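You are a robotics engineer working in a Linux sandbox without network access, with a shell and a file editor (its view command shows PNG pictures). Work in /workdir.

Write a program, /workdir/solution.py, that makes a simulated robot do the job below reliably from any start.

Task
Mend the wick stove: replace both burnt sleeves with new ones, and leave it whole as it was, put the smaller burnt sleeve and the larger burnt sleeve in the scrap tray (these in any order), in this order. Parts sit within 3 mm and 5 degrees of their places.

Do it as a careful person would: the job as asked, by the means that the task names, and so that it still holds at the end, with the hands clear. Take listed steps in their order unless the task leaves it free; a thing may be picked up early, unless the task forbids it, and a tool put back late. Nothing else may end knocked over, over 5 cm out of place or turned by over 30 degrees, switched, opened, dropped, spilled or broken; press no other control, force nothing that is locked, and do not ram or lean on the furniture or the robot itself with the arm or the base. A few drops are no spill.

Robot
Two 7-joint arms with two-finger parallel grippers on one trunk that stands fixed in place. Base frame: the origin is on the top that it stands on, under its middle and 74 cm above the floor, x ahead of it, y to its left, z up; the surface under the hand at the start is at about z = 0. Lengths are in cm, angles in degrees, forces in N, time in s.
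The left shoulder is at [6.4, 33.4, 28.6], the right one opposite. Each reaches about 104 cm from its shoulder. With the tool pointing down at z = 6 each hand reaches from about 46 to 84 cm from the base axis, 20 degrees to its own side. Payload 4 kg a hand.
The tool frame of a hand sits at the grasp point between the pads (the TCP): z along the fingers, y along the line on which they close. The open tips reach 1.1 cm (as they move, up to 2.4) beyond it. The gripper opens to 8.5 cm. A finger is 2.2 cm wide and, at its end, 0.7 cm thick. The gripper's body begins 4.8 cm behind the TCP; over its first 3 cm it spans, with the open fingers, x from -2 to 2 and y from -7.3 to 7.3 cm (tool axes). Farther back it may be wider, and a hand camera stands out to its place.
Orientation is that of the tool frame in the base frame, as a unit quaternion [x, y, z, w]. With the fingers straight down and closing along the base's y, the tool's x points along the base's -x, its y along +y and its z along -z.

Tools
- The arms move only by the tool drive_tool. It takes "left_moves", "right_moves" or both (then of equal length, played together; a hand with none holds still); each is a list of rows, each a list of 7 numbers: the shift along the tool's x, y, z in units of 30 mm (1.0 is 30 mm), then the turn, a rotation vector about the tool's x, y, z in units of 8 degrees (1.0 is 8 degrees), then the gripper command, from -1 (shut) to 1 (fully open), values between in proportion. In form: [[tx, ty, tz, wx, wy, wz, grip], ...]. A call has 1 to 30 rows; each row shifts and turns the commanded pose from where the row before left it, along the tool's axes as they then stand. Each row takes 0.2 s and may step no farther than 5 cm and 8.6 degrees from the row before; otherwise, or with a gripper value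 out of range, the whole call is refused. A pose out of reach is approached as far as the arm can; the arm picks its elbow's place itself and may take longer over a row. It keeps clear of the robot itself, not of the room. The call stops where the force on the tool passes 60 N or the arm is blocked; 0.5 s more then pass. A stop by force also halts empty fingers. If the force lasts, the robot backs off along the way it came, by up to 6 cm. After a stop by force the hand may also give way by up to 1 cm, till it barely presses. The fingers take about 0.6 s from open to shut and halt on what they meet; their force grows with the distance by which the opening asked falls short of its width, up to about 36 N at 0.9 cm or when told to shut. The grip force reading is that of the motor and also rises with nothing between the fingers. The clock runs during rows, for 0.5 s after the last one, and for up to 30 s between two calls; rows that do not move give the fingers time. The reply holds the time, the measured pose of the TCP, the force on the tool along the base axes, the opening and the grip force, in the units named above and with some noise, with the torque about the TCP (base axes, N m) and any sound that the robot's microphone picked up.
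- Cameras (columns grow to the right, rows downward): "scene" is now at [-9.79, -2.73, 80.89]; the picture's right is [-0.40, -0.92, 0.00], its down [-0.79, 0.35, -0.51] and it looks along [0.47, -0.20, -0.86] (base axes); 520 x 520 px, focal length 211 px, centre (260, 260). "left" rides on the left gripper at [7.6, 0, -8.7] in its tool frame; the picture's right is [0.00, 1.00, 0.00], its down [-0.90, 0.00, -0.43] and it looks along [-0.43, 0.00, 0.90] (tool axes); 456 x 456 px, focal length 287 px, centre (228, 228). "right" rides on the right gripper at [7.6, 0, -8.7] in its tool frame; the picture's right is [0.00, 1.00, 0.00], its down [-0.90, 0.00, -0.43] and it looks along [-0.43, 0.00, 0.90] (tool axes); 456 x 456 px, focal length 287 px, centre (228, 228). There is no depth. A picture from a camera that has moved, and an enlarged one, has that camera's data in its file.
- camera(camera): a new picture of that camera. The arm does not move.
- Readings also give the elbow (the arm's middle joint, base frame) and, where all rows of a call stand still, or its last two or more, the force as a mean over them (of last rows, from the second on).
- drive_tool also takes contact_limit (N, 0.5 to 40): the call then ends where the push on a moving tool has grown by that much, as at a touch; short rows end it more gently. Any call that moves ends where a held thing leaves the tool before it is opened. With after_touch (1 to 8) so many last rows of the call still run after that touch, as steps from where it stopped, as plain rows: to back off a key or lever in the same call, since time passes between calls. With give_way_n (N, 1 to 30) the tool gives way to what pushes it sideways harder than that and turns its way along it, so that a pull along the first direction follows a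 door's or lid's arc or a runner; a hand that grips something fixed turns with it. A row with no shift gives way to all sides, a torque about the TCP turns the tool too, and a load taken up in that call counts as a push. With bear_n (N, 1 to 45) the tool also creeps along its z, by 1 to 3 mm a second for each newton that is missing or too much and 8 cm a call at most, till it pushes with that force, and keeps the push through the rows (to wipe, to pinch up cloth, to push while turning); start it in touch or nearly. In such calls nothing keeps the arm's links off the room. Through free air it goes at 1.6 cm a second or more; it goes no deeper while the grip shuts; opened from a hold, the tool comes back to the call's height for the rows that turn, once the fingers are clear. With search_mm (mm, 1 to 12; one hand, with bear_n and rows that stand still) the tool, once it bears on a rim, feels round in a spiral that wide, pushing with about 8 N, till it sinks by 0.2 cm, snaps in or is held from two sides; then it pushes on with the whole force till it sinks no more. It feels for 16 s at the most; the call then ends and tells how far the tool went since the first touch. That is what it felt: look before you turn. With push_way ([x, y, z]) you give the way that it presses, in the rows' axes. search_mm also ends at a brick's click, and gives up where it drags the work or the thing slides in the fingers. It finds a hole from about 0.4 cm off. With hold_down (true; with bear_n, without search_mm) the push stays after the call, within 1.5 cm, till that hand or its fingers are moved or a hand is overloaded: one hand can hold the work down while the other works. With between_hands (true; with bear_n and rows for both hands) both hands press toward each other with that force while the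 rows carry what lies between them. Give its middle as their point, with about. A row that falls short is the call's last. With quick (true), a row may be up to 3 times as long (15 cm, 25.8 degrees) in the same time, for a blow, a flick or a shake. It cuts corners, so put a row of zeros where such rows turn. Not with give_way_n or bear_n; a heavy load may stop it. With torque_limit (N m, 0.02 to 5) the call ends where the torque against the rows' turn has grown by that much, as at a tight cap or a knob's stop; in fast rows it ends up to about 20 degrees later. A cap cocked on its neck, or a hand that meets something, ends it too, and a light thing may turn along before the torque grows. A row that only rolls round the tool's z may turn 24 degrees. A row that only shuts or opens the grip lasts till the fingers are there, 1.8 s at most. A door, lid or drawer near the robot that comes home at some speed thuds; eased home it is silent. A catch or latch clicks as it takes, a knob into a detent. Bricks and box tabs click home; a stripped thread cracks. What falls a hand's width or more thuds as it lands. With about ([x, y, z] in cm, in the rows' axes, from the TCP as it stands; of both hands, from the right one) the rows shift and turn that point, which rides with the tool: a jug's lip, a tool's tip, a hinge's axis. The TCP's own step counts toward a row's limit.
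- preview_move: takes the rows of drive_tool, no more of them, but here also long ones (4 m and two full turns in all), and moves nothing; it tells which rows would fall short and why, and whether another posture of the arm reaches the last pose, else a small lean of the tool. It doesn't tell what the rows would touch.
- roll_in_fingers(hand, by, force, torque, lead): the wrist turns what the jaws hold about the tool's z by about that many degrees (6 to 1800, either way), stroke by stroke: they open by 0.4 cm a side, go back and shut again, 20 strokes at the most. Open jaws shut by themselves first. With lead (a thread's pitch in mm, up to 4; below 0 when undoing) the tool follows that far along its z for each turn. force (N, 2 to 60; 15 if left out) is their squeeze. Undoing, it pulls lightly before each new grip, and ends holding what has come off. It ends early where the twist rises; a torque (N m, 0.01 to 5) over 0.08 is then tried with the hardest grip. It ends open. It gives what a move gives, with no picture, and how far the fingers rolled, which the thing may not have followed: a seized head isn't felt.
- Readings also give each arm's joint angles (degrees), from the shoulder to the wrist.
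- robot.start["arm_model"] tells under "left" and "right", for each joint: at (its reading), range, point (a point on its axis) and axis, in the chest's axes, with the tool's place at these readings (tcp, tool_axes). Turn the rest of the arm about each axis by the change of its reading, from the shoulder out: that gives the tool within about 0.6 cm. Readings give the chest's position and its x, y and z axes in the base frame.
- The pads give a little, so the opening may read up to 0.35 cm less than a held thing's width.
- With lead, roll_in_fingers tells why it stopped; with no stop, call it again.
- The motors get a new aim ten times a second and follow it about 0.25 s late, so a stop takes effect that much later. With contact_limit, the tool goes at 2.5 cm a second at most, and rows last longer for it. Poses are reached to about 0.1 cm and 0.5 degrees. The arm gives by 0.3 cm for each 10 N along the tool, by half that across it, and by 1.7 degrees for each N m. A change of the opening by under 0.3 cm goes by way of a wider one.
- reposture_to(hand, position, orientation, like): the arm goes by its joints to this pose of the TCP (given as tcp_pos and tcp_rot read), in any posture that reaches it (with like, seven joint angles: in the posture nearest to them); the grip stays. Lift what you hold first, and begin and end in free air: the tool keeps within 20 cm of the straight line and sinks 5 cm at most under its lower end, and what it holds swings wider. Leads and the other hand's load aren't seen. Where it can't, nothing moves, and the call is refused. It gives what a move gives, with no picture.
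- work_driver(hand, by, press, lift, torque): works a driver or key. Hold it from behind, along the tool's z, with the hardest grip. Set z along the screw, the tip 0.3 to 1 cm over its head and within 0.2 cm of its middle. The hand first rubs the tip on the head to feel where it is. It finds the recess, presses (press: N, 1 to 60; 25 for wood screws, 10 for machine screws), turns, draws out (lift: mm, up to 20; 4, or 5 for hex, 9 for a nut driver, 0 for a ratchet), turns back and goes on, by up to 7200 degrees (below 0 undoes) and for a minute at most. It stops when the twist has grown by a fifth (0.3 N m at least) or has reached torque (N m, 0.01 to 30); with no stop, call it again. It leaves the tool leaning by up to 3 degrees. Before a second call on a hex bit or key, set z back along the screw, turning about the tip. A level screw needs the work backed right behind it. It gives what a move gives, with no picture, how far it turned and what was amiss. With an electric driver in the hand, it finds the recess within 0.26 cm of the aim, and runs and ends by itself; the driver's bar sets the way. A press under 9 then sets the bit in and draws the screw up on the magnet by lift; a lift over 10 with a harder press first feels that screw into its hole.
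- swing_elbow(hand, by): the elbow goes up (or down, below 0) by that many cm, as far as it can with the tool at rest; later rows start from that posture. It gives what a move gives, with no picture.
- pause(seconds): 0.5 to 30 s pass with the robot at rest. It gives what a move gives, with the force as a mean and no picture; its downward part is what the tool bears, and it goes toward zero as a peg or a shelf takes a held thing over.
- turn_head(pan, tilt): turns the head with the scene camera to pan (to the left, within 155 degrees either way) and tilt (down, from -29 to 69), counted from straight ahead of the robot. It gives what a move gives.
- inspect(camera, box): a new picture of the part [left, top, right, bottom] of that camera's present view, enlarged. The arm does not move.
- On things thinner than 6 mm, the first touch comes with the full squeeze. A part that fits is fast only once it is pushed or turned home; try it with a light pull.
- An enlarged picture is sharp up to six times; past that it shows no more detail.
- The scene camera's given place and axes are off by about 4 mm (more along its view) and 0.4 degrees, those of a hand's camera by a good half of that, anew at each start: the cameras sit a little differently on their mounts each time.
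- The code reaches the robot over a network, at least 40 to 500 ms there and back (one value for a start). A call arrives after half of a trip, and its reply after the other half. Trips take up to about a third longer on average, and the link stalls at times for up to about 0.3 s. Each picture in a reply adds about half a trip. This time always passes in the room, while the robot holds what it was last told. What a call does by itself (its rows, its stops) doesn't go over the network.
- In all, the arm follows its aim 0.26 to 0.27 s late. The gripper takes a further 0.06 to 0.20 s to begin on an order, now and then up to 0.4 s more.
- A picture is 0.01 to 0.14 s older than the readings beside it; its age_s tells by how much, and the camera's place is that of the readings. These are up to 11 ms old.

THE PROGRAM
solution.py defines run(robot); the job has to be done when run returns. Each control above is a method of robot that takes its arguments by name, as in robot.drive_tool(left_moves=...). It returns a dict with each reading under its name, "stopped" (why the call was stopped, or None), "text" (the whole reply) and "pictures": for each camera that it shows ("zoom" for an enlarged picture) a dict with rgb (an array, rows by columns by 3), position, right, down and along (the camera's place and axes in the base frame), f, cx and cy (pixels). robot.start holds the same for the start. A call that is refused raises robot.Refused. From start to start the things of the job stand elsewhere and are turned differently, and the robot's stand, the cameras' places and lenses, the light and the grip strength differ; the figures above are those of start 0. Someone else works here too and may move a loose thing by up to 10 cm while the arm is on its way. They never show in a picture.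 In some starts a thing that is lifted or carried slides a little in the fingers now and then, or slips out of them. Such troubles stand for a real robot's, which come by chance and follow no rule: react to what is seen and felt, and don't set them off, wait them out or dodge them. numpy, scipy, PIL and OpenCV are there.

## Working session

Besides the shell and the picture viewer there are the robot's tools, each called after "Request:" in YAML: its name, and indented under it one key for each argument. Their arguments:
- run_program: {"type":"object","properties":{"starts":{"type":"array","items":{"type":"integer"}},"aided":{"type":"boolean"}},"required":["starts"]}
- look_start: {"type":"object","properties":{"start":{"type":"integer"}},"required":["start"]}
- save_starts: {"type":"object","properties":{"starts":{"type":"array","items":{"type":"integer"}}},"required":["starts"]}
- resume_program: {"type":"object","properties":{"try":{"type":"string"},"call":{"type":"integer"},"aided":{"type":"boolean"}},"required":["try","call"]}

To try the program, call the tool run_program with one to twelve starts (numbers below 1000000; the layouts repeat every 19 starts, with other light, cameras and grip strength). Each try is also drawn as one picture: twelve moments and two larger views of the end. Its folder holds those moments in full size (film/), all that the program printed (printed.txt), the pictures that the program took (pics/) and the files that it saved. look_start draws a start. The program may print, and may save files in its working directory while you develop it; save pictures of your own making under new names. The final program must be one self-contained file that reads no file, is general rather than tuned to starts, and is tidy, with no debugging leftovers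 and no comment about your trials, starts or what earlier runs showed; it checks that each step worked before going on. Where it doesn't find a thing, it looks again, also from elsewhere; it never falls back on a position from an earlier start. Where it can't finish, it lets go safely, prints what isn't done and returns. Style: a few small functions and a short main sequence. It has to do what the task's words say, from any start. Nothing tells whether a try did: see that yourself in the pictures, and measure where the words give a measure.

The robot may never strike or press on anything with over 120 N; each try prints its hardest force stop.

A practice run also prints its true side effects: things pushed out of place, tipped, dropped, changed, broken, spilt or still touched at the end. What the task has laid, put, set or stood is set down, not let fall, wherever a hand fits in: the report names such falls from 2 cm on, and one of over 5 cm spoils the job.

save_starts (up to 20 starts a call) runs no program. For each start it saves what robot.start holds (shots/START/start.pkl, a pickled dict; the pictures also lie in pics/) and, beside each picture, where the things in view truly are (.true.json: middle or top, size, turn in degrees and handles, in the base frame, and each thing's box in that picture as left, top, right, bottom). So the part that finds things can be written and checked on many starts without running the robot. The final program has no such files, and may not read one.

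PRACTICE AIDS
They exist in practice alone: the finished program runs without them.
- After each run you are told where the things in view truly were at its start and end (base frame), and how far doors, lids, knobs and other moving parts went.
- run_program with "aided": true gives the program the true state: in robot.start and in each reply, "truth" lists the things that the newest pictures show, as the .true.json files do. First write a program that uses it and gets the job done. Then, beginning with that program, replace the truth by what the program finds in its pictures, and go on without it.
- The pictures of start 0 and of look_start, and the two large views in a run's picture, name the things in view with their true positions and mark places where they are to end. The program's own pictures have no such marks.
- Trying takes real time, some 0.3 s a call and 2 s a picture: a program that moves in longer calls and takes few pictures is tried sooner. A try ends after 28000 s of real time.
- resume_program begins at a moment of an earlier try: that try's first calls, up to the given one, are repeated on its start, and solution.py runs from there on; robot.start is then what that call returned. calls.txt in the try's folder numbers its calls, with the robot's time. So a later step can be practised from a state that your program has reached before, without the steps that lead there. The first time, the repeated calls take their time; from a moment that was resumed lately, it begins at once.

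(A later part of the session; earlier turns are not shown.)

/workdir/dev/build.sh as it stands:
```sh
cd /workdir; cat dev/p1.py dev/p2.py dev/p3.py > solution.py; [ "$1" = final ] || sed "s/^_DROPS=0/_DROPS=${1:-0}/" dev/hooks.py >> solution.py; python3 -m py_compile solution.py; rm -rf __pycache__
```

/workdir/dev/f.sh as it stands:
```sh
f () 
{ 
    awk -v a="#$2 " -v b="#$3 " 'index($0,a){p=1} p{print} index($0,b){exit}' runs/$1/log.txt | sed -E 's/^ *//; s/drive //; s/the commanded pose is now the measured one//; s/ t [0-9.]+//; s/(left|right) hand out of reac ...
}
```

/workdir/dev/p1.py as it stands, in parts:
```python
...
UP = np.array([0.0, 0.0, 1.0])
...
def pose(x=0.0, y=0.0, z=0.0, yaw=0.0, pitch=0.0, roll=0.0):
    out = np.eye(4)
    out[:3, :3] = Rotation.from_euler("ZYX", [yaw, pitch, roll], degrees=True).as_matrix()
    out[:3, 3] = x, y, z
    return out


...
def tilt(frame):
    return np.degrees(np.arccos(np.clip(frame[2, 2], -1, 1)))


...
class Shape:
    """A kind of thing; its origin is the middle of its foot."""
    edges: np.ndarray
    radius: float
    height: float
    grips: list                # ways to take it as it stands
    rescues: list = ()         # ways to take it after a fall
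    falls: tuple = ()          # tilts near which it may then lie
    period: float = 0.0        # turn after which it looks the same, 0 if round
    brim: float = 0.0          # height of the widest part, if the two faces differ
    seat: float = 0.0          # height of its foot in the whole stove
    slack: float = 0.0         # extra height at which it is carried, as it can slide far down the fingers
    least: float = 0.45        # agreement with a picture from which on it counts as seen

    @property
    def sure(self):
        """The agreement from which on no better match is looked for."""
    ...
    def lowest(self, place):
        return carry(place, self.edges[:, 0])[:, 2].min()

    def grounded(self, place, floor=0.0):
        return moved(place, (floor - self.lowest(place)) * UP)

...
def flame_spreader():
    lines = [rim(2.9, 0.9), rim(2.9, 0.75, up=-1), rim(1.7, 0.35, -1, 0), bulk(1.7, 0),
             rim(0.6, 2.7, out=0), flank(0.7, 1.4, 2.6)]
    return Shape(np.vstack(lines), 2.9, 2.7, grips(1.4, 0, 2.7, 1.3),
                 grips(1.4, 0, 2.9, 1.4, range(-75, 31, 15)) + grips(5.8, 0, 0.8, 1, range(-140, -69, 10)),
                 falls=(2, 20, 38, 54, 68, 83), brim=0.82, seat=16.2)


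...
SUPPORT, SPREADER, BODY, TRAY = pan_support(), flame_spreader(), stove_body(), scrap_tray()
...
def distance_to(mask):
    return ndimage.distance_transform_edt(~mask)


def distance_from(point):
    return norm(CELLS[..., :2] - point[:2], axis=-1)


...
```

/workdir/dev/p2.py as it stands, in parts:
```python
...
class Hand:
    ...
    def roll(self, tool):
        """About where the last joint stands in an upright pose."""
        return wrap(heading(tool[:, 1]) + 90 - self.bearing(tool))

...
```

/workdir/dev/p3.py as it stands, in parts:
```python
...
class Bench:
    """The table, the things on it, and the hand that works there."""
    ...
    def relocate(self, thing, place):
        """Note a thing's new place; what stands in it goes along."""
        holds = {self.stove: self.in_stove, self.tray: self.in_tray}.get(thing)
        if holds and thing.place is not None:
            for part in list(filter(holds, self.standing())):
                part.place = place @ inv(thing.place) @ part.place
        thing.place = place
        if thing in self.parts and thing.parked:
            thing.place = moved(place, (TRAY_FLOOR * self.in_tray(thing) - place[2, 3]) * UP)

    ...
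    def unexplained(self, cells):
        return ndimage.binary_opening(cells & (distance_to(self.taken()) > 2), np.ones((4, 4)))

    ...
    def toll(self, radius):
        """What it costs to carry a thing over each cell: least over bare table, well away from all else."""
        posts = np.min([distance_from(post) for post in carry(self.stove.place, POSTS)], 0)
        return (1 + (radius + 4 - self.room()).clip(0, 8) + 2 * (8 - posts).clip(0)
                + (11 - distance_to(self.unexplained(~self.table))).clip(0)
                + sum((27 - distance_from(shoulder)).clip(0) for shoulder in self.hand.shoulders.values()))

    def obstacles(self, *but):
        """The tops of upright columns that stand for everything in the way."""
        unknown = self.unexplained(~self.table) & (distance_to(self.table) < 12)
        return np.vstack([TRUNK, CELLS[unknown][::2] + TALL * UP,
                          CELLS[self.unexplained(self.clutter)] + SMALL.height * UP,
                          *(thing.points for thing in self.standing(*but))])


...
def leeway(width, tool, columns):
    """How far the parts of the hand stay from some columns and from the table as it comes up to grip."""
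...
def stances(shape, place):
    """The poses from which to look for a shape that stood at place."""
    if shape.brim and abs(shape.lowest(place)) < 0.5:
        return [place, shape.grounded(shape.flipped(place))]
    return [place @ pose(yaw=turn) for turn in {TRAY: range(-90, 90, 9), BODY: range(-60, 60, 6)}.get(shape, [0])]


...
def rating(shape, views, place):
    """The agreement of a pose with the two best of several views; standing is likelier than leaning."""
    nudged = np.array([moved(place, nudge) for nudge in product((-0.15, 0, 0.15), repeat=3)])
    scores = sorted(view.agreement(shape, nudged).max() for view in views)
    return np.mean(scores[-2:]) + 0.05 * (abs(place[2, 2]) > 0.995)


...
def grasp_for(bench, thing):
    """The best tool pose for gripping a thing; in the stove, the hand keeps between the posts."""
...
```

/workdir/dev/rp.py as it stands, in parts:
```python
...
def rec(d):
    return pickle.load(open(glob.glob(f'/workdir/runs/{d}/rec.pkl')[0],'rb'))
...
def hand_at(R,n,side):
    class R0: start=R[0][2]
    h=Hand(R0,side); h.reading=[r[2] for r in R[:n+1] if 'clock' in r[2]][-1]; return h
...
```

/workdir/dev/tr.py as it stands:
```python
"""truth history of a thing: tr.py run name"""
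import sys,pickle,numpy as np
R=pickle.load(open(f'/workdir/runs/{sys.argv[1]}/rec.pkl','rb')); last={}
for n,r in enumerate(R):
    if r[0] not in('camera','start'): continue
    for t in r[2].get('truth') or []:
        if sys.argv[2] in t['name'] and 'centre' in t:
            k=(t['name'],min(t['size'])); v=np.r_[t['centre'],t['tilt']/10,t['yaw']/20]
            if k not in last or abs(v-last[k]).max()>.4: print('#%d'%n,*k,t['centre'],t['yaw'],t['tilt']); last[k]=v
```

```bash
cd /workdir; . dev/f.sh; f 022_start51 89 96 330 | grep -v sightings; f 022_start51 111 114 330| grep -v sightings; echo; f 022_start41 197 212 150 | grep -v sightings;  echo; f 022_start94 218 231 160;  f 022_start94 256 270 160; python3 dev/rp.py 022_start51 90 022_start47 283 022_start94 220 262
```

```text
< spot 0.1 <33.9 -29.0 0.0|-53.7 0.0 0.0> 0.8 err [-0.1  0.2  0.  ] tilt 0
> pick  larger burnt sleeve
> travel  <13.0 -27.8 31.5|-57.7 0.0 180.0>
#90 <14.5 -26.9 31.5|-51.3 0.1 0.3> F 0 1 0 gap 8.5 J 38 -30 2 125 1 85 -88  !! (row 18: the arm would meet the robot's body; short by 1.8 cm and 6.0 degrees)
< spot 0.2 <9.0 -22.2 2.9|32.0 46.3 90.8> 0.7 err [-0.1 -0.0 -0.08] tilt 90
> travel  <16.8 -29.7 7.3|-82.2 33.8 141.3>
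#92 <16.6 -29.6 28.4|-58.0 -0.0 -0.3> F 0 0 0 gap 8.0 J 31 -28 6 130 3 78 -84  !! (row 5: the arm would meet the robot's body; short by 0.7 cm and 0.0 degrees)
#93 <16.6 -29.6 28.0|-58.0 0.4 -0.5> F 0 -1 1 gap 8.0 J 31 -28 7 130 3 78 -83  !! (row 2: the arm would meet the robot's body; short by 1.0 cm and 2.0 degrees)
#94 <16.4 -29.7 36.1|-57.9 0.4 -0.4> F -1 0 0 gap 8.0 J 31 -29 6 116 2 94 -83 15
#95 <43.5 -33.1 39.8|-0.1 0.3 -0.0> F 0 0 0 gap 8.0 J 34 9 42 82 -6 92 8 15
MISHAP the arm does not reach
> draw_back 
#96 <43.4 -33.1 39.8|-0.1 0.3 -0.0> F 0 1 1 gap 8.0 J 34 9 42 82 -6 92 8 
< spot 0.2 <9.1 -22.2 2.8|31.8 45.5 90.5> 0.7 err [-0.1 -0.0 -0.15] tilt 90
> travel  <16.7 -29.7 7.3|-81.7 34.0 142.3>
#112 <15.1 -27.5 29.6|-53.1 0.1 -0.1> F -1 0 0 gap 8.0 J 43 -29 5 128 3 81 -91  !! (row 3: the arm would meet the robot's body; short by 2.1 cm and 1.0 degrees)
#113 <15.2 -27.3 35.9|-53.1 0.2 0.1> F 0 0 -1 gap 8.0 J 41 -30 4 116 2 93 -91 15
#114 <43.4 -33.1 40.3|-0.2 0.2 -0.3> F 0 1 -1 gap 8.0 J 43 10 54 81 -8 93 10 15

#197 <35.9 -35.4 21.0|30.2 -0.1 0.2> F 0 0 0 gap 8.5 J 30 6 39 121 -5 54 42 
< spot 0.1 <36.0 -35.4 0.0|30.9 0.0 0.0> 0.8 err [-0.1  0.2  0.  ] tilt 0
> pick  larger new sleeve
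> travel  <15.4 -28.1 25.8|80.7 0.0 180.0>
#199 <15.3 -28.0 25.7|80.3 0.2 -0.3> F 0 0 0 gap 8.5 J 67 -31 17 135 10 75 26 
< spot 0.0 <15.5 -25.2 3.0|-9.2 7.1 89.8> 0.5 err [-0.0  0.0  0.03] tilt 90
> travel  <17.7 -25.8 8.5|92.2 26.0 -155.2>
#201 <17.6 -25.8 13.5|81.5 8.0 8.9> F 0 0 0 gap 8.0 J 68 5 39 144 -3 44 55 
#202 <17.7 -25.8 8.6|87.1 18.9 17.8> F 0 1 0 gap 8.0 J 63 28 35 139 -13 44 68 
#203 swing <17.7 -25.8 8.6|87.1 18.8 17.7> F 1 0 0 gap 8.0 J 56 26 25 139 -8 43 61  !! 
#204 <17.7 -25.7 8.6|92.5 26.1 24.5> F 0 -1 0 gap 8.0 J 57 34 24 132 -7 52 59 
#205 swing <17.7 -25.7 8.6|92.4 26.1 24.7> F 0 0 0 gap 8.0 J 56 34 22 132 -6 52 58  !! 
< spot 0.0 <15.5 -25.2 3.0|-9.2 7.3 89.9> 0.6 err [-0.0  0.0  0.03] tilt 90
#207 <15.4 -28.1 4.0|92.1 25.9 25.2> F 0 -1 1 gap 8.0 J 52 41 19 138 -9 38 61 3.5
#208 <15.4 -28.0 4.1|92.1 25.9 25.2> F 0 1 1 gap 5.9 J 52 41 19 138 -9 38 61 
#210 <15.4 -28.1 5.6|92.1 25.9 25.2> F 0 0 -1 gap 5.9 J 53 38 20 138 -8 41 60 10
< check_hold True larger new sleeve <-2.9 -0.0 -2.9|2.8 61.8 2.4> 0.7 err [0.0 0.0 0.  ] tilt 90
> set_aside  larger new sleeve
> travel  <55.9 -59.3 9.0|-31.4 -61.8 -179.9>
#212 <15.4 -28.1 34.6|89.8 22.5 21.3> F -1 0 -1 gap 5.9 J 60 -6 20 113 4 104 45  !! the right upper arm leant on something, up to 12 N

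< spot 0.0 <39.0 37.5 8.5|-105.3 0.0 0.0> 0.7 err [0.0 0.0 0.  ] tilt 0
> travel  <24.6 16.2 21.0|20.4 0.0 180.0>
#219 <24.6 16.2 21.2|20.3 -0.2 -0.0> F 0 0 1 gap 8.5 J 20 0 -22 126 0 54 -62 
< spot 0.3 <24.3 15.9 0.0|20.5 0.0 0.0> 0.8 err [ 0.0 -0.1  0.  ] tilt 0
> pick  flame spreader
> travel  <73.4 30.9 12.5|146.3 0.0 180.0>
#221 <73.4 31.1 12.3|146.5 -0.4 -0.0> F 0 0 0 gap 8.5 J 6 61 16 41 -14 80 -142 
#222 swing <73.3 31.1 12.3|146.5 -0.4 -0.0> F -1 0 0 gap 8.5 J 6 61 16 41 -14 80 -142  !! 
< spot 0.0 <74.1 30.4 2.3|26.0 30.9 -162.6> 0.7 err [ 0.1  0.0 -0.17] tilt 144
> travel  <72.0 33.7 7.0|156.4 28.0 -159.1>
#224 <71.9 33.6 12.2|146.4 0.1 0.3> F -1 -1 0 gap 7.8 J 5 58 16 47 -14 76 -139 
#225 swing <71.9 33.6 12.1|146.3 0.1 0.3> F 0 0 -1 gap 7.8 J 5 58 16 47 -14 76 -139  !! 
#226 <72.0 33.7 7.0|152.0 20.6 13.9> F 0 1 0 gap 7.8 J -12 56 0 66 -29 55 -121 
#227 <71.9 33.7 6.9|156.2 28.1 21.0> F 1 0 0 gap 7.8 J -20 57 -7 70 -36 51 -112 
< sightings [[0.5 <72.9 30.5 1.1|26.2 30.5 16.1>] [0.4 <74.1 30.3 2.2|26.5 30.7 -164.2>]] flame spreader tint [0.2 0.83] err [0.4 0.1 0.89] tilt 144
< spot 0.0 <74.1 30.4 2.2|26.0 30.5 -163.9> 0.4 err [ 0.1  0.0 -0.24] tilt 144
#229 <73.2 31.3 3.0|156.7 28.8 20.9> F 0 0 1 gap 7.8 J -18 62 -8 70 -38 46 -111 3.5 TOUCH
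#230 <73.2 31.4 3.0|157.3 29.3 20.9> F -1 0 1 gap 7.8 J -18 61 -9 71 -39 45 -110 3.5 TOUCH
MISHAP the fingers met something on their way to the flame spreader
> draw_back 
#231 <73.2 31.4 3.0|157.3 29.3 20.9> F 0 -1 2 gap 7.8 J -18 61 -9 71 -39 45 -110 
< sightings [[0.5 <74.7 29.6 2.2|27.5 31.1 -164.6>] [0.5 <72.8 29.5 1.0|27.2 31.7 17.3>]] flame spreader tint [0.2 0.91] err [ 0.8 -0.7 -0.25] tilt 144
< spot 0.9 <74.7 29.6 2.2|27.5 31.1 -164.6> 0.5 err [ 0.8 -0.7 -0.25] tilt 144
> travel  <73.9 29.3 12.4|-160.6 0.0 -180.0>
#257 <72.9 34.6 6.7|143.1 24.3 21.0> F -1 -1 0 gap 8.5 J -19 65 -10 50 -24 69 -114 
#258 <72.8 34.7 11.5|132.4 0.2 -0.2> F -1 0 0 gap 8.5 J 1 59 7 44 -6 76 -128 
#259 <73.5 30.8 11.6|-79.7 0.0 0.0> F 0 1 0 gap 8.5 J -7 64 -30 40 27 81 67 
#260 <74.0 29.3 12.4|-160.4 0.0 0.0> F 0 0 0 gap 8.5 J -7 67 -42 36 38 85 144 
#261 swing <74.0 29.2 12.4|-160.4 0.0 0.0> F 0 1 0 gap 8.5 J -1 63 -16 37 14 81 152  !! 
< sightings [[0.7 <73.2 30.5 0.9|26.0 29.3 17.3>] [0.7 <74.1 30.4 2.3|26.0 29.5 -162.4>]] flame spreader tint [0.2 1.02] err [0.7 0.0 0.63] tilt 144
< spot 2.2 <73.2 30.5 0.9|26.0 29.3 17.3> 0.7 err [0.7 0.0 0.63] tilt 144
> travel  <74.5 30.4 14.6|-8.3 0.0 180.0>
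#263 <74.5 30.5 14.8|-8.0 0.2 -0.1> F 0 0 0 gap 8.5 J 4 62 10 32 -9 86 9 
< spot 0.1 <73.1 30.5 1.0|26.0 29.5 17.8> 0.6 err [0.7 0.0 0.77] tilt 144
> travel  <73.4 30.6 10.2|-8.2 -11.0 179.0>
#265 <73.2 30.5 10.2|-8.0 -11.1 -1.0> F 0 0 1 gap 3.4 J 6 52 12 64 -15 54 16 
< spot 0.0 <73.1 30.5 1.0|26.1 29.7 17.8> 0.6 err [0.7  0.0 0.77] tilt 144
#267 <73.4 30.7 10.2|-8.0 -11.1 -1.0> F 0 -1 0 gap 3.4 J 6 52 12 64 -15 54 16 
#268 <74.5 30.4 4.8|-8.4 -10.7 -1.2> F 0 -1 0 gap 3.4 J 6 58 11 62 -16 51 17 3.5
#269 <74.5 30.5 4.8|-8.4 -10.7 -1.2> F 0 1 0 gap 0.0 J 6 58 11 62 -16 51 17 
MISHAP the fingers missed the flame spreader
> draw_back 
#270 <74.5 30.5 4.8|-8.4 -10.7 -1.2> F 0 0 0 gap 2.0 J 6 58 11 62 -16 51 17 
```

View /tmp/a.png

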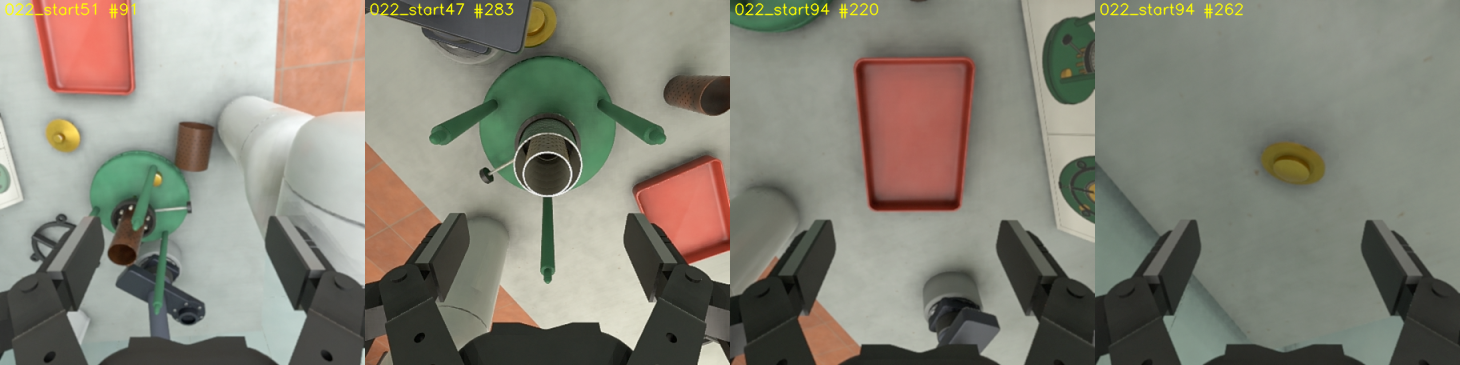

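```bash
cd /workdir; cat > /tmp/q.py <<'E'
import sys; sys.path.insert(0,'/workdir/dev')
from rp import *
R=rec('022_start94'); print(R[0][2]['arm_model']['right']['range'])
import collections
for r in R[200:262:6]:
    if 'clock' in r[2]: print(r[2]['left_joint angles'][6],[l for l in r[2]['text'].split('\n') if 'left joints allow' in l])
R=rec('022_start6'); b=Bench(); b.hand=hand_at(R,20,'right'); b.table[:]=True; b.stove.place=pose(12,-10.6,0,-15)
for xy in ((45,-25),(20,8),(65,-40)):
  out=[]
  for yaw in range(0,360,20):
    b.spreader.place=SPREADER.grounded(pose(*xy,0,yaw,144)); g=grasp_for(b,b.spreader)
    out.append('%d/%d/%.1f'%(b.hand.roll(g),np.degrees(np.arcsin(g[2,1])),leeway(b.spreader.width,g,b.obstacles(b.spreader)).min()))
  print(xy,*out)
E
python3 /tmp/q.py
```

```text
[[-175.0, 175.0], [-126.0, 126.0], [-175.0, 175.0], [2.0, 145.0], [-175.0, 175.0], [-117.0, 117.0], [-175.0, 175.0]]
-37.6 ["left joints allow a turn about the tool's z of: [220.0, -140.0]"]
-108.3 []
-139.0 ["left joints allow a turn about the tool's z of: [340.0, -40.0]"]
-110.4 ["left joints allow a turn about the tool's z of: [350.0, -70.0]"]
108.7 ["left joints allow a turn about the tool's z of: [70.0, -280.0]"]
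-63.2 ["left joints allow a turn about the tool's z of: [340.0, -110.0]"]
-113.1 ["left joints allow a turn about the tool's z of: [320.0, -70.0]"]
144.1 ["left joints allow a turn about the tool's z of: [30.0, -340.0]"]
(45, -25) -11/0/-0.1 7/0/-0.1 27/0/-0.1 46/0/-0.1 66/0/-0.1 86/0/-0.1 106/0/0.8 114/-8/0.5 121/-17/0.0 142/-17/0.0 -146/17/0.0 -125/17/0.0 -118/8/0.5 -98/8/0.5 -90/0/0.8 -70/0/-0.1 -50/0/-0.1 -31/0/-0.1
(20, 8) -70/0/-0.1 -50/0/-0.1 -31/0/-0.1 -11/0/-0.1 -3/-8/-0.1 15/-8/0.5 22/-17/0.0 79/8/0.5 86/0/0.8 107/0/0.8 114/-8/0.5 122/-17/0.0 142/-17/-0.1 -146/17/0.0 -125/17/0.0 -118/8/0.5 -110/0/0.8 -90/0/0.8
(65, -40) 6/0/1.0 38/8/0.5 46/0/0.8 65/0/-0.1 85/0/-0.1 105/0/0.8 113/-8/0.5 120/-17/0.0 141/-17/0.0 -147/17/0.0 -127/17/0.0 -120/8/0.5 -112/0/0.8 -92/0/0.8 -72/0/-0.1 -52/0/0.8 -32/0/0.8 -25/-8/0.5
```

```bash
cd /workdir; python3 - <<'E'
import sys; sys.path.insert(0,'/workdir/dev'); from ed import *
sub('p3','''        thing.place = place
        if thing in self.parts and thing.parked:
''','''        thing.place = thing.shape.grounded(place, max(thing.shape.lowest(place), 0))
        if thing in self.parts and thing.parked:
''')
sub('p3','''    if shape.brim and abs(shape.lowest(place)) < 0.5:
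''','''    if shape.brim and abs(shape.lowest(place)) < 0.5 and tilt(place) < 5:
''')
sub('p3','''    """The agreement of a pose with the two best of several views; standing is likelier than leaning."""''',
'''    """The agreement of a pose with the two best of several views; resting is likelier than leaning."""''')
sub('p3','''0.05 * (abs(place[2, 2]) > 0.995)''','''0.05 * (min(tilt(place), abs(tilt(place) - shape.overturned)) < 6)''')
sub('p1','''    period: float = 0.0 ''','''    overturned: float = 180.0  # tilt at which it rests upside down
    period: float = 0.0 ''')
sub('p1','''falls=(2, 20, 38, 54, 68, 83), brim''','''falls=(2, 20, 38, 54, 68, 83), overturned=144, brim''')
sub('p3','''                + (11 - distance_to(self.unexplained(~self.table))).clip(0)
''','''                + (11 - distance_to(self.unexplained(~self.table))).clip(0) + (21 - distance_from(0 * UP)).clip(0)
''')
E
sh dev/build.sh
```

```text
(no output)
```

Request:
run_program:
  starts: [38,39,40,42,43,44,45,46,48,49,50,132]
  aided: true

```text
start 38: the program ran to its end; ended at 560 s after 243 calls; force stops 0; side effects: none; picture: runs/023_start38/film.png
truly, at the start (base frame, cm): new sleeve middle [63.6, -35.0, 3.4], turned 158.0 degrees; new sleeve middle [38.3, -52.7, 4.2], turned 116.0 degrees; flame spreader middle [12.0, -10.6, 17.6], turned -45.0 degrees; pan support middle [12.7, -9.9, 20.6], turned -45.0 degrees; burnt sleeve middle [12.0, -10.6, 11.9], turned -45.0 degrees; stove scrap top [32.9, -24.7, 0.4], turned -177.0 degrees; leaflet middle [49.2, -6.3, 13.3], turned -48.0 degrees
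truly, at the end (base frame, cm): new sleeve middle [12.0, -10.6, 11.9], turned -176.0 degrees; new sleeve middle [12.0, -10.7, 12.7], turned 116.0 degrees; flame spreader middle [11.9, -10.7, 17.6], turned -44.0 degrees; pan support middle [12.7, -9.9, 20.6], turned -46.0 degrees; burnt sleeve middle [37.8, -26.4, 4.6], turned -55.0 degrees; burnt sleeve middle [28.8, -24.0, 3.8], turned 18.0 degrees; stove scrap top [32.9, -24.7, 0.4], turned -177.0 degrees; leaflet middle [49.2, -6.3, 13.3], turned -48.0 degrees; scrap tray middle [32.9, -24.7, 1.3], turned -177.0 degrees; wick stove body middle [11.9, -10.7, 10.4], turned -45.0 degrees
slid #50 flame spreader <-0.03 -0.12 -0.61|0.1 0.7 1.4>
mishap #121 the arm was stopped on its way
found #131 larger new sleeve [ 62. -39.   3.] 0 err [-0.06  0.1   0.  ] tilt 0

start 39: the program ran to its end; ended at 457 s after 209 calls; force stops 0; side effects: none; picture: runs/023_start39/film.png
truly, at the start (base frame, cm): new sleeve middle [36.3, -56.5, 3.4], turned 1.0 degrees; new sleeve middle [36.8, -21.2, 4.2], turned 97.0 degrees; flame spreader middle [12.0, -10.6, 17.6], turned -45.0 degrees; pan support middle [12.7, -9.9, 20.6], turned -45.0 degrees; burnt sleeve middle [12.0, -10.6, 11.9], turned -45.0 degrees; stove scrap top [60.4, -45.5, 0.4], turned 100.0 degrees; leaflet middle [64.1, -16.6, 13.3], turned -43.0 degrees; scrap tray middle [60.4, -45.5, 1.3], turned 100.0 degrees
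truly, at the end (base frame, cm): new sleeve middle [12.0, -10.6, 11.9], turned -14.0 degrees; new sleeve middle [12.1, -10.6, 12.7], turned 97.0 degrees; flame spreader middle [12.0, -10.5, 17.6], turned -45.0 degrees; pan support middle [12.7, -9.9, 20.6], turned -45.0 degrees; burnt sleeve middle [57.4, -41.0, 4.6], turned -54.0 degrees; burnt sleeve middle [59.9, -49.7, 3.8], turned 26.0 degrees; stove scrap top [60.4, -45.5, 0.4], turned 100.0 degrees; scrap tray middle [60.4, -45.5, 1.3], turned 100.0 degrees; leaflet middle [64.1, -16.6, 13.3], turned -43.0 degrees

start 40: the program ran to its end; ended at 465 s after 232 calls; force stops 0; side effects: none; picture: runs/023_start40/film.png
truly, at the start (base frame, cm): new sleeve middle [30.7, -22.4, 3.4], turned -48.0 degrees; new sleeve middle [41.9, -58.8, 4.2], turned 105.0 degrees; flame spreader middle [12.0, -10.6, 17.6], turned -45.0 degrees; pan support middle [12.7, -9.9, 20.6], turned -45.0 degrees; burnt sleeve middle [12.0, -10.6, 11.9], turned -45.0 degrees; stove scrap top [43.5, -37.1, 0.4], turned -59.0 degrees; scrap tray middle [43.5, -37.1, 1.3], turned -59.0 degrees
truly, at the end (base frame, cm): new sleeve middle [12.0, -10.6, 11.9], turned -49.0 degrees; new sleeve middle [12.0, -10.6, 12.7], turned 106.0 degrees; flame spreader middle [11.9, -10.6, 17.6], turned -46.0 degrees; pan support middle [12.7, -9.9, 20.6], turned -45.0 degrees; burnt sleeve middle [43.9, -42.4, 4.6], turned -45.0 degrees; burnt sleeve middle [41.5, -33.6, 3.8], turned -62.0 degrees; stove scrap top [43.5, -37.1, 0.4], turned -59.0 degrees; scrap tray middle [43.5, -37.1, 1.3], turned -59.0 degrees; leaflet middle [63.3, -16.6, 13.3], turned -52.0 degrees

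start 42: the program ran to its end; ended at 1273 s after 439 calls; force stops 0; side effects: stove outer old on the floor; picture: runs/023_start42/film.png
truly, at the start (base frame, cm): new sleeve middle [60.0, -39.6, 3.4], turned 119.0 degrees; new sleeve middle [34.4, -19.8, 4.2], turned 39.0 degrees; flame spreader middle [12.0, -10.6, 17.6], turned -45.0 degrees; pan support middle [12.7, -9.9, 20.6], turned -45.0 degrees; burnt sleeve middle [12.0, -10.6, 11.9], turned -45.0 degrees; stove scrap top [32.6, -37.8, 0.4], turned -136.0 degrees; leaflet middle [59.0, -11.1, 13.3], turned -44.0 degrees; scrap tray middle [32.6, -37.8, 1.3], turned -136.0 degrees; wick stove body middle [11.9, -10.7, 10.4], turned -45.0 degrees
truly, at the end (base frame, cm): new sleeve middle [12.0, -10.5, 11.9], turned 47.0 degrees; new sleeve middle [12.0, -10.7, 12.7], turned 42.0 degrees; flame spreader middle [12.0, -10.6, 17.6], turned -45.0 degrees; pan support middle [12.7, -9.8, 20.6], turned -45.0 degrees; burnt sleeve middle [37.4, -35.7, 4.6], turned -52.0 degrees; stove scrap top [32.6, -37.8, 0.4], turned -136.0 degrees; scrap tray middle [32.6, -37.8, 1.3], turned -136.0 degrees
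mishap #120 the arm was stopped on its way
found #129 larger new sleeve [ 30. -24.   4.] 90 err [-0.59  0.96  0.62] tilt 90
moved #137 larger new sleeve 1.2
slid #230 smaller burnt sleeve <-0.00 -0.01 -2.25|0.4 -2.3 -0.2>
mishap #253 the arm was stopped on its way
found #262 larger burnt sleeve [ 50. -40.   3.] 89 err [-0.09  0.04  0.06] tilt 90
mishap #286 the arm was stopped on its way
found #296 larger burnt sleeve [ 31. -44.   5.] 75 err [  5.11 -84.2   75.57] tilt 90
moved #309 larger burnt sleeve inf
found #336 larger burnt sleeve [ 32. -43.   3.] 87 err [  5.25 -82.97  74.2 ] tilt 90
moved #342 larger burnt sleeve inf
moved #350 larger burnt sleeve inf
mishap #353 the fingers missed the larger burnt sleeve
found #363 larger burnt sleeve [ 38. -36.   5.] 78 err [ 11.99 -76.15  75.71] tilt 90
moved #375 larger burnt sleeve 5.6
moved #377 larger burnt sleeve 6.3
moved #379 larger burnt sleeve 7.4
moved #381 larger burnt sleeve 7.1
mishap #381 the larger burnt sleeve is not where it seemed to be
found #404 larger burnt sleeve [ 32. -43.   3.] 87 err [  5.39 -82.9   74.19] tilt 90
moved #417 larger burnt sleeve 9.2
moved #425 larger burnt sleeve inf
moved #429 larger burnt sleeve 10.4
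moved #434 larger burnt sleeve inf
mishap #436 the fingers missed the larger burnt sleeve
Cannot go on: the fingers missed the larger burnt sleeve
Not done: set aside the larger burnt sleeve
Not done: scrap the larger burnt sleeve

start 43: the program ran to its end; ended at 440 s after 206 calls; force stops 0; side effects: none; picture: runs/023_start43/film.png
truly, at the start (base frame, cm): new sleeve middle [45.0, -42.3, 3.4], turned -31.0 degrees; new sleeve middle [53.9, -36.9, 4.2], turned -123.0 degrees; flame spreader middle [12.0, -10.6, 17.6], turned -45.0 degrees; pan support middle [12.7, -9.9, 20.6], turned -45.0 degrees; burnt sleeve middle [12.0, -10.6, 11.9], turned -45.0 degrees; stove scrap top [31.0, -30.1, 0.4], turned 84.0 degrees; leaflet middle [53.7, -6.6, 13.3], turned -45.0 degrees
truly, at the end (base frame, cm): new sleeve middle [12.0, -10.6, 11.9], turned -19.0 degrees; new sleeve middle [12.0, -10.7, 12.7], turned -109.0 degrees; flame spreader middle [12.0, -10.6, 17.6], turned -45.0 degrees; pan support middle [12.7, -9.9, 20.6], turned -45.0 degrees; burnt sleeve middle [32.8, -35.4, 4.6], turned -50.0 degrees; burnt sleeve middle [31.5, -26.0, 3.8], turned 42.0 degrees; stove scrap top [31.0, -30.1, 0.4], turned 84.0 degrees; scrap tray middle [31.0, -30.1, 1.3], turned 84.0 degrees; leaflet middle [53.7, -6.6, 13.3], turned -45.0 degrees

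start 44: the program ran to its end; ended at 561 s after 235 calls; force stops 0; side effects: none; picture: runs/023_start44/film.png
truly, at the start (base frame, cm): new sleeve middle [43.3, -21.1, 3.4], turned -49.0 degrees; new sleeve middle [40.5, -41.3, 4.2], turned 150.0 degrees; flame spreader middle [12.0, -10.6, 17.6], turned -45.0 degrees; pan support middle [12.7, -9.9, 20.6], turned -45.0 degrees; burnt sleeve middle [12.0, -10.6, 12.7], turned -45.0 degrees; burnt sleeve middle [12.0, -10.6, 11.9], turned -45.0 degrees; stove scrap top [29.3, -30.1, 0.4], turned 6.0 degrees
truly, at the end (base frame, cm): new sleeve middle [12.0, -10.6, 11.9], turned 24.0 degrees; new sleeve middle [12.0, -10.6, 12.7], turned 150.0 degrees; flame spreader middle [12.0, -10.6, 17.6], turned -45.0 degrees; pan support middle [12.7, -9.9, 20.6], turned -45.0 degrees; burnt sleeve middle [34.7, -31.3, 4.6], turned -39.0 degrees; burnt sleeve middle [25.2, -29.2, 3.8], turned 21.0 degrees; stove scrap top [29.3, -30.1, 0.4], turned 6.0 degrees; scrap tray middle [29.3, -30.1, 1.3], turned 6.0 degrees; leaflet middle [62.3, -15.5, 13.3], turned -50.0 degrees
moved #195 larger burnt sleeve inf
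moved #197 larger burnt sleeve inf
found #204 larger burnt sleeve [ 61. -38.   3.] 0 err [-0.  -0.1  0. ] tilt 0

start 45: the program ran to its end; ended at 630 s after 282 calls; force stops 0; side effects: none; picture: runs/023_start45/film.png
truly, at the start (base frame, cm): new sleeve middle [51.8, -35.3, 3.4], turned 69.0 degrees; new sleeve middle [47.0, -59.5, 4.2], turned 37.0 degrees; flame spreader middle [12.0, -10.6, 17.6], turned -45.0 degrees; pan support middle [12.7, -9.9, 20.6], turned -45.0 degrees; burnt sleeve middle [12.0, -10.6, 11.9], turned -45.0 degrees; stove scrap top [28.6, -36.5, 0.4], turned -114.0 degrees; leaflet middle [51.3, -6.4, 13.3], turned -45.0 degrees; scrap tray middle [28.6, -36.5, 1.3], turned -114.0 degrees
truly, at the end (base frame, cm): new sleeve middle [11.9, -10.6, 11.9], turned 65.0 degrees; flame spreader middle [12.1, -10.7, 17.6], turned -45.0 degrees; pan support middle [12.6, -9.9, 20.6], turned -45.0 degrees; burnt sleeve middle [28.2, -41.8, 4.6], turned -31.0 degrees; burnt sleeve middle [30.2, -32.6, 3.8], turned 8.0 degrees; stove scrap top [28.6, -36.5, 0.4], turned -114.0 degrees; scrap tray middle [28.6, -36.5, 1.3], turned -114.0 degrees
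mishap #106 the arm was stopped on its way
found #115 smaller new sleeve [ 52. -48.   4.] 0 err [-0.12  0.   -0.  ] tilt 0
slid #208 smaller burnt sleeve <-0.10 0.13 -1.59|-1.9 -0.4 -0.3>
mishap #209 the arm was stopped on its way
found #218 smaller burnt sleeve [ 54. -44.   4.] 0 err [-0.05 -0.01  0.  ] tilt 0

start 46: the program ran to its end; ended at 577 s after 233 calls; force stops 0; side effects: none; picture: runs/023_start46/film.png
truly, at the start (base frame, cm): new sleeve middle [24.5, -22.3, 3.4], turned -50.0 degrees; new sleeve middle [52.5, -49.0, 4.2], turned -144.0 degrees; flame spreader middle [12.0, -10.6, 17.6], turned -45.0 degrees; pan support middle [12.7, -9.9, 20.6], turned -45.0 degrees; burnt sleeve middle [12.0, -10.6, 11.9], turned -45.0 degrees; stove scrap top [30.0, -44.4, 0.4], turned -62.0 degrees; leaflet middle [56.7, -11.1, 13.3], turned -40.0 degrees; scrap tray middle [30.0, -44.4, 1.3], turned -62.0 degrees
truly, at the end (base frame, cm): new sleeve middle [12.0, -10.6, 11.9], turned 26.0 degrees; flame spreader middle [12.0, -10.5, 17.6], turned -46.0 degrees; pan support middle [12.7, -9.8, 20.6], turned -45.0 degrees; burnt sleeve middle [34.1, -47.7, 4.6], turned -78.0 degrees; burnt sleeve middle [28.9, -40.4, 3.8], turned 44.0 degrees; stove scrap top [30.0, -44.4, 0.4], turned -62.0 degrees; scrap tray middle [30.0, -44.4, 1.3], turned -62.0 degrees
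mishap #30 the arm was stopped on its way
found #40 pan support [26.  8.  1.] 0 err [-0.7  -0.56 -0.  ] tilt 0
slid #139 larger new sleeve <0.11 -0.06 -0.69|-0.1 -0.3 0.2>
slid #159 flame spreader <0.02 0.02 -0.70|-0.3 0.4 0.4>

start 48: the program ran to its end; ended at 551 s after 214 calls; force stops 0; side effects: none; picture: runs/023_start48/film.png
truly, at the start (base frame, cm): new sleeve middle [48.7, -51.1, 3.4], turned 95.0 degrees; new sleeve middle [34.3, -40.0, 4.2], turned -123.0 degrees; flame spreader middle [12.0, -10.6, 17.6], turned -45.0 degrees; pan support middle [12.7, -9.9, 20.6], turned -45.0 degrees; burnt sleeve middle [12.0, -10.6, 11.9], turned -45.0 degrees; stove scrap top [43.3, -22.9, 0.4], turned 137.0 degrees; leaflet middle [60.1, -13.0, 13.3], turned -42.0 degrees; scrap tray middle [43.3, -22.9, 1.3], turned 137.0 degrees
truly, at the end (base frame, cm): new sleeve middle [12.0, -10.6, 11.9], turned 96.0 degrees; flame spreader middle [12.0, -10.5, 17.6], turned -45.0 degrees; pan support middle [12.7, -9.9, 20.6], turned -45.0 degrees; burnt sleeve middle [45.7, -28.0, 4.6], turned -46.0 degrees; burnt sleeve middle [39.6, -20.9, 3.8], turned -121.0 degrees; stove scrap top [43.3, -22.9, 0.4], turned 137.0 degrees; leaflet middle [60.1, -13.0, 13.3], turned -42.0 degrees; scrap tray middle [43.3, -22.9, 1.3], turned 137.0 degrees

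start 49: the program ran to its end; ended at 515 s after 241 calls; force stops 0; side effects: none; picture: runs/023_start49/film.png
truly, at the start (base frame, cm): new sleeve middle [60.2, -49.1, 3.4], turned 26.0 degrees; new sleeve middle [36.9, -50.6, 4.2], turned 178.0 degrees; flame spreader middle [12.0, -10.6, 17.6], turned -45.0 degrees; pan support middle [12.7, -9.9, 20.6], turned -45.0 degrees; burnt sleeve middle [12.0, -10.6, 11.9], turned -45.0 degrees; stove scrap top [28.0, -28.4, 0.4], turned 127.0 degrees; leaflet middle [51.9, -8.4, 13.3], turned -31.0 degrees
truly, at the end (base frame, cm): new sleeve middle [11.9, -10.5, 11.9], turned 46.0 degrees; new sleeve middle [12.0, -10.6, 12.7], turned 180.0 degrees; flame spreader middle [12.0, -10.6, 17.6], turned -45.0 degrees; pan support middle [12.7, -9.8, 20.6], turned -45.0 degrees; burnt sleeve middle [32.5, -30.8, 4.6], turned -59.0 degrees; burnt sleeve middle [26.2, -24.6, 3.8], turned -41.0 degrees; stove scrap top [28.0, -28.4, 0.4], turned 127.0 degrees; scrap tray middle [28.0, -28.4, 1.3], turned 127.0 degrees; leaflet middle [51.9, -8.4, 13.3], turned -31.0 degrees; wick stove body middle [11.9, -10.7, 10.4], turned -45.0 degrees

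start 50: the program ran to its end; ended at 436 s after 208 calls; force stops 0; side effects: none; picture: runs/023_start50/film.png
truly, at the start (base frame, cm): new sleeve middle [38.8, -25.3, 3.4], turned 55.0 degrees; new sleeve middle [52.0, -33.3, 4.2], turned -71.0 degrees; flame spreader middle [12.0, -10.6, 17.6], turned -45.0 degrees; pan support middle [12.7, -9.9, 20.6], turned -45.0 degrees; burnt sleeve middle [12.0, -10.6, 12.7], turned -45.0 degrees; burnt sleeve middle [12.0, -10.6, 11.9], turned -45.0 degrees; stove scrap top [30.1, -41.3, 0.4], turned 54.0 degrees; scrap tray middle [30.1, -41.3, 1.3], turned 54.0 degrees; leaflet middle [60.9, -12.7, 13.3], turned -52.0 degrees
truly, at the end (base frame, cm): new sleeve middle [12.1, -10.7, 11.9], turned 145.0 degrees; new sleeve middle [12.0, -10.6, 12.7], turned -56.0 degrees; flame spreader middle [12.0, -10.6, 17.6], turned -44.0 degrees; pan support middle [12.7, -10.0, 20.6], turned -45.0 degrees; burnt sleeve middle [28.9, -46.7, 4.6], turned -53.0 degrees; burnt sleeve middle [32.4, -38.2, 3.8], turned -5.0 degrees; stove scrap top [30.1, -41.3, 0.4], turned 54.0 degrees; scrap tray middle [30.1, -41.3, 1.3], turned 54.0 degrees
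moved #106 larger new sleeve 9.5

start 132: the program ran to its end; ended at 486 s after 219 calls; force stops 0; side effects: none; picture: runs/023_start132/film.png
truly, at the start (base frame, cm): new sleeve middle [10.0, 2.3, 3.4], turned -135.0 degrees; new sleeve middle [17.1, -3.8, 4.2], turned -17.0 degrees; flame spreader middle [38.9, 37.5, 17.6], turned -135.0 degrees; pan support middle [39.6, 36.8, 20.6], turned -135.0 degrees; burnt sleeve middle [38.9, 37.5, 12.7], turned -135.0 degrees; burnt sleeve middle [38.9, 37.5, 11.9], turned -135.0 degrees; stove scrap top [24.3, 16.1, 0.4], turned -159.0 degrees; leaflet middle [41.0, -2.7, 13.3], turned -138.0 degrees; wick stove body middle [38.7, 37.6, 10.4], turned -135.0 degrees
truly, at the end (base frame, cm): new sleeve middle [38.9, 37.4, 11.9], turned -153.0 degrees; flame spreader middle [38.9, 37.5, 17.6], turned -135.0 degrees; pan support middle [39.6, 36.8, 20.6], turned -135.0 degrees; burnt sleeve middle [29.4, 16.0, 4.6], turned -110.0 degrees; burnt sleeve middle [20.8, 13.6, 3.8], turned -147.0 degrees; stove scrap top [24.3, 16.1, 0.4], turned -159.0 degrees; leaflet middle [41.0, -2.7, 13.3], turned -138.0 degrees; scrap tray middle [24.3, 16.1, 1.3], turned -159.0 degrees; wick stove body middle [38.7, 37.6, 10.4], turned -135.0 degrees
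```

```bash
cd /workdir; . dev/f.sh; f 023_start42 117 120 190;  f 023_start42 250 253 190; echo; f 023_start42 276 287 190 | grep -v sightings; python3 dev/tr.py 023_start42 burnt | tail -12 | cut -c1-150; python3 dev/rp.py 023_start42 252 256 282 290 023_start44 192 195 197 204
```

```text
#118 <59.9 -39.5 6.3|-104.7 -0.0 -0.2> F -1 0 0 gap 6.0 J 0 47 13 84 -12 50 -88 10
< check_hold True larger new sleeve <0.1 -0.0 -4.7|1.4 0.1 0.1> 0.6 err [-0.0 -0.0  0.06] tilt 0
> fit_in  larger new sleeve
> travel  <11.8 -10.5 26.6|-16.2 -0.2 179.9>
#120 <28.0 -18.4 17.8|-42.5 -0.2 0.1> F 0 0 2 gap 0.0 J 26 5 -8 129 1 46 -77  !! heard: thud !! stopped in row 24 (right hand): the held thing left the tool; 
#251 <47.0 -48.0 6.2|-14.9 0.1 -0.0> F 0 0 -2 gap 5.9 J -8 37 18 108 -17 38 21 10
< check_hold True larger burnt sleeve <-0.0 -0.0 -4.7|0.7 0.3 -0.0> 0.8 err [-0.1 -0.0 -0.02] tilt 0
> scrap  larger burnt sleeve
> travel  <30.1 -41.1 10.1|-1.7 -0.3 -180.0>
#253 <41.8 -47.7 18.0|-11.3 -0.5 0.0> F 1 1 0 gap 0.0 J -7 20 21 109 -9 52 21  !! stopped in row 9 (right hand): the held thing left the tool; 

#276 <50.0 -37.7 9.5|69.0 18.0 -6.0> F 0 0 0 gap 8.0 J 24 37 27 105 5 42 64 
#277 swing <50.0 -37.7 9.5|69.0 18.0 -6.0> F 0 0 0 gap 8.0 J 18 36 17 105 13 43 56  !! 
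< spot 0.0 <48.7 -43.2 3.0|-19.6 9.5 -90.1> 0.9 err [-0.0 -0.0  0.01] tilt 90
#279 <49.9 -37.8 9.3|68.6 18.0 -5.3> F 0 0 0 gap 8.0 J 18 36 17 104 13 44 56 
#280 <50.0 -37.8 9.4|68.6 17.9 -5.5> F 1 0 0 gap 8.0 J 18 36 17 104 13 44 56 
#281 <49.9 -39.6 4.2|68.4 18.0 -5.9> F 0 0 0 gap 8.0 J 16 42 17 107 13 35 56 3.5
#282 <49.9 -39.6 4.3|68.4 18.0 -6.1> F -1 0 0 gap 6.0 J 16 42 17 107 13 35 56 
#284 <49.9 -39.7 5.7|68.4 18.0 -6.1> F 1 -1 0 gap 6.0 J 15 40 17 107 14 37 56 10
< check_hold True larger burnt sleeve <-3.2 0.0 -2.5|-0.3 71.8 -0.6> 0.8 err [-0.0 -0.0 -0.06] tilt 90
> set_aside  larger burnt sleeve
> travel  <53.7 -58.3 8.8|-30.8 -71.8 -179.0>
#286 <53.3 -55.9 13.9|-15.8 2.6 -0.7> F 0 -1 0 gap 0.0 J -9 42 28 82 -19 64 25  !! stopped in row 20 (right hand): the held thing left the tool; 
MISHAP the arm was stopped on its way
> draw_back 
#287 <53.4 -55.8 13.9|-15.5 2.5 -0.8> F 0 0 0 gap 0.0 J -9 42 28 82 -19 64 25  !! heard: thud
#70 burnt sleeve 6.0 [47.1, -48.0, 3.4] -46.0 0
#82 burnt sleeve 4.0 [12.0, -10.6, 14.3] -45.0 0
#85 burnt sleeve 4.0 [57.2, -57.0, 9.1] -44.0 0
#91 burnt sleeve 4.0 [57.1, -56.9, 4.2] -44.0 0
#228 burnt sleeve 4.0 [57.2, -56.8, 5.7] -45.0 0
#230 burnt sleeve 4.0 [37.5, -35.8, 7.5] -50.0 1
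#234 burnt sleeve 4.0 [37.5, -35.7, 9.8] -50.0 1
#242 burnt sleeve 4.0 [37.4, -35.7, 4.6] -52.0 0
#252 burnt sleeve 6.0 [47.1, -48.0, 4.9] -47.0 0
#258 burnt sleeve 6.0 [49.9, -40.0, 3.0] -20.0 90
#285 burnt sleeve 6.0 [49.9, -40.1, 4.4] -20.0 90
#291 burnt sleeve 6.0 [26.3, 39.9, -71.0] -138.0 90
```

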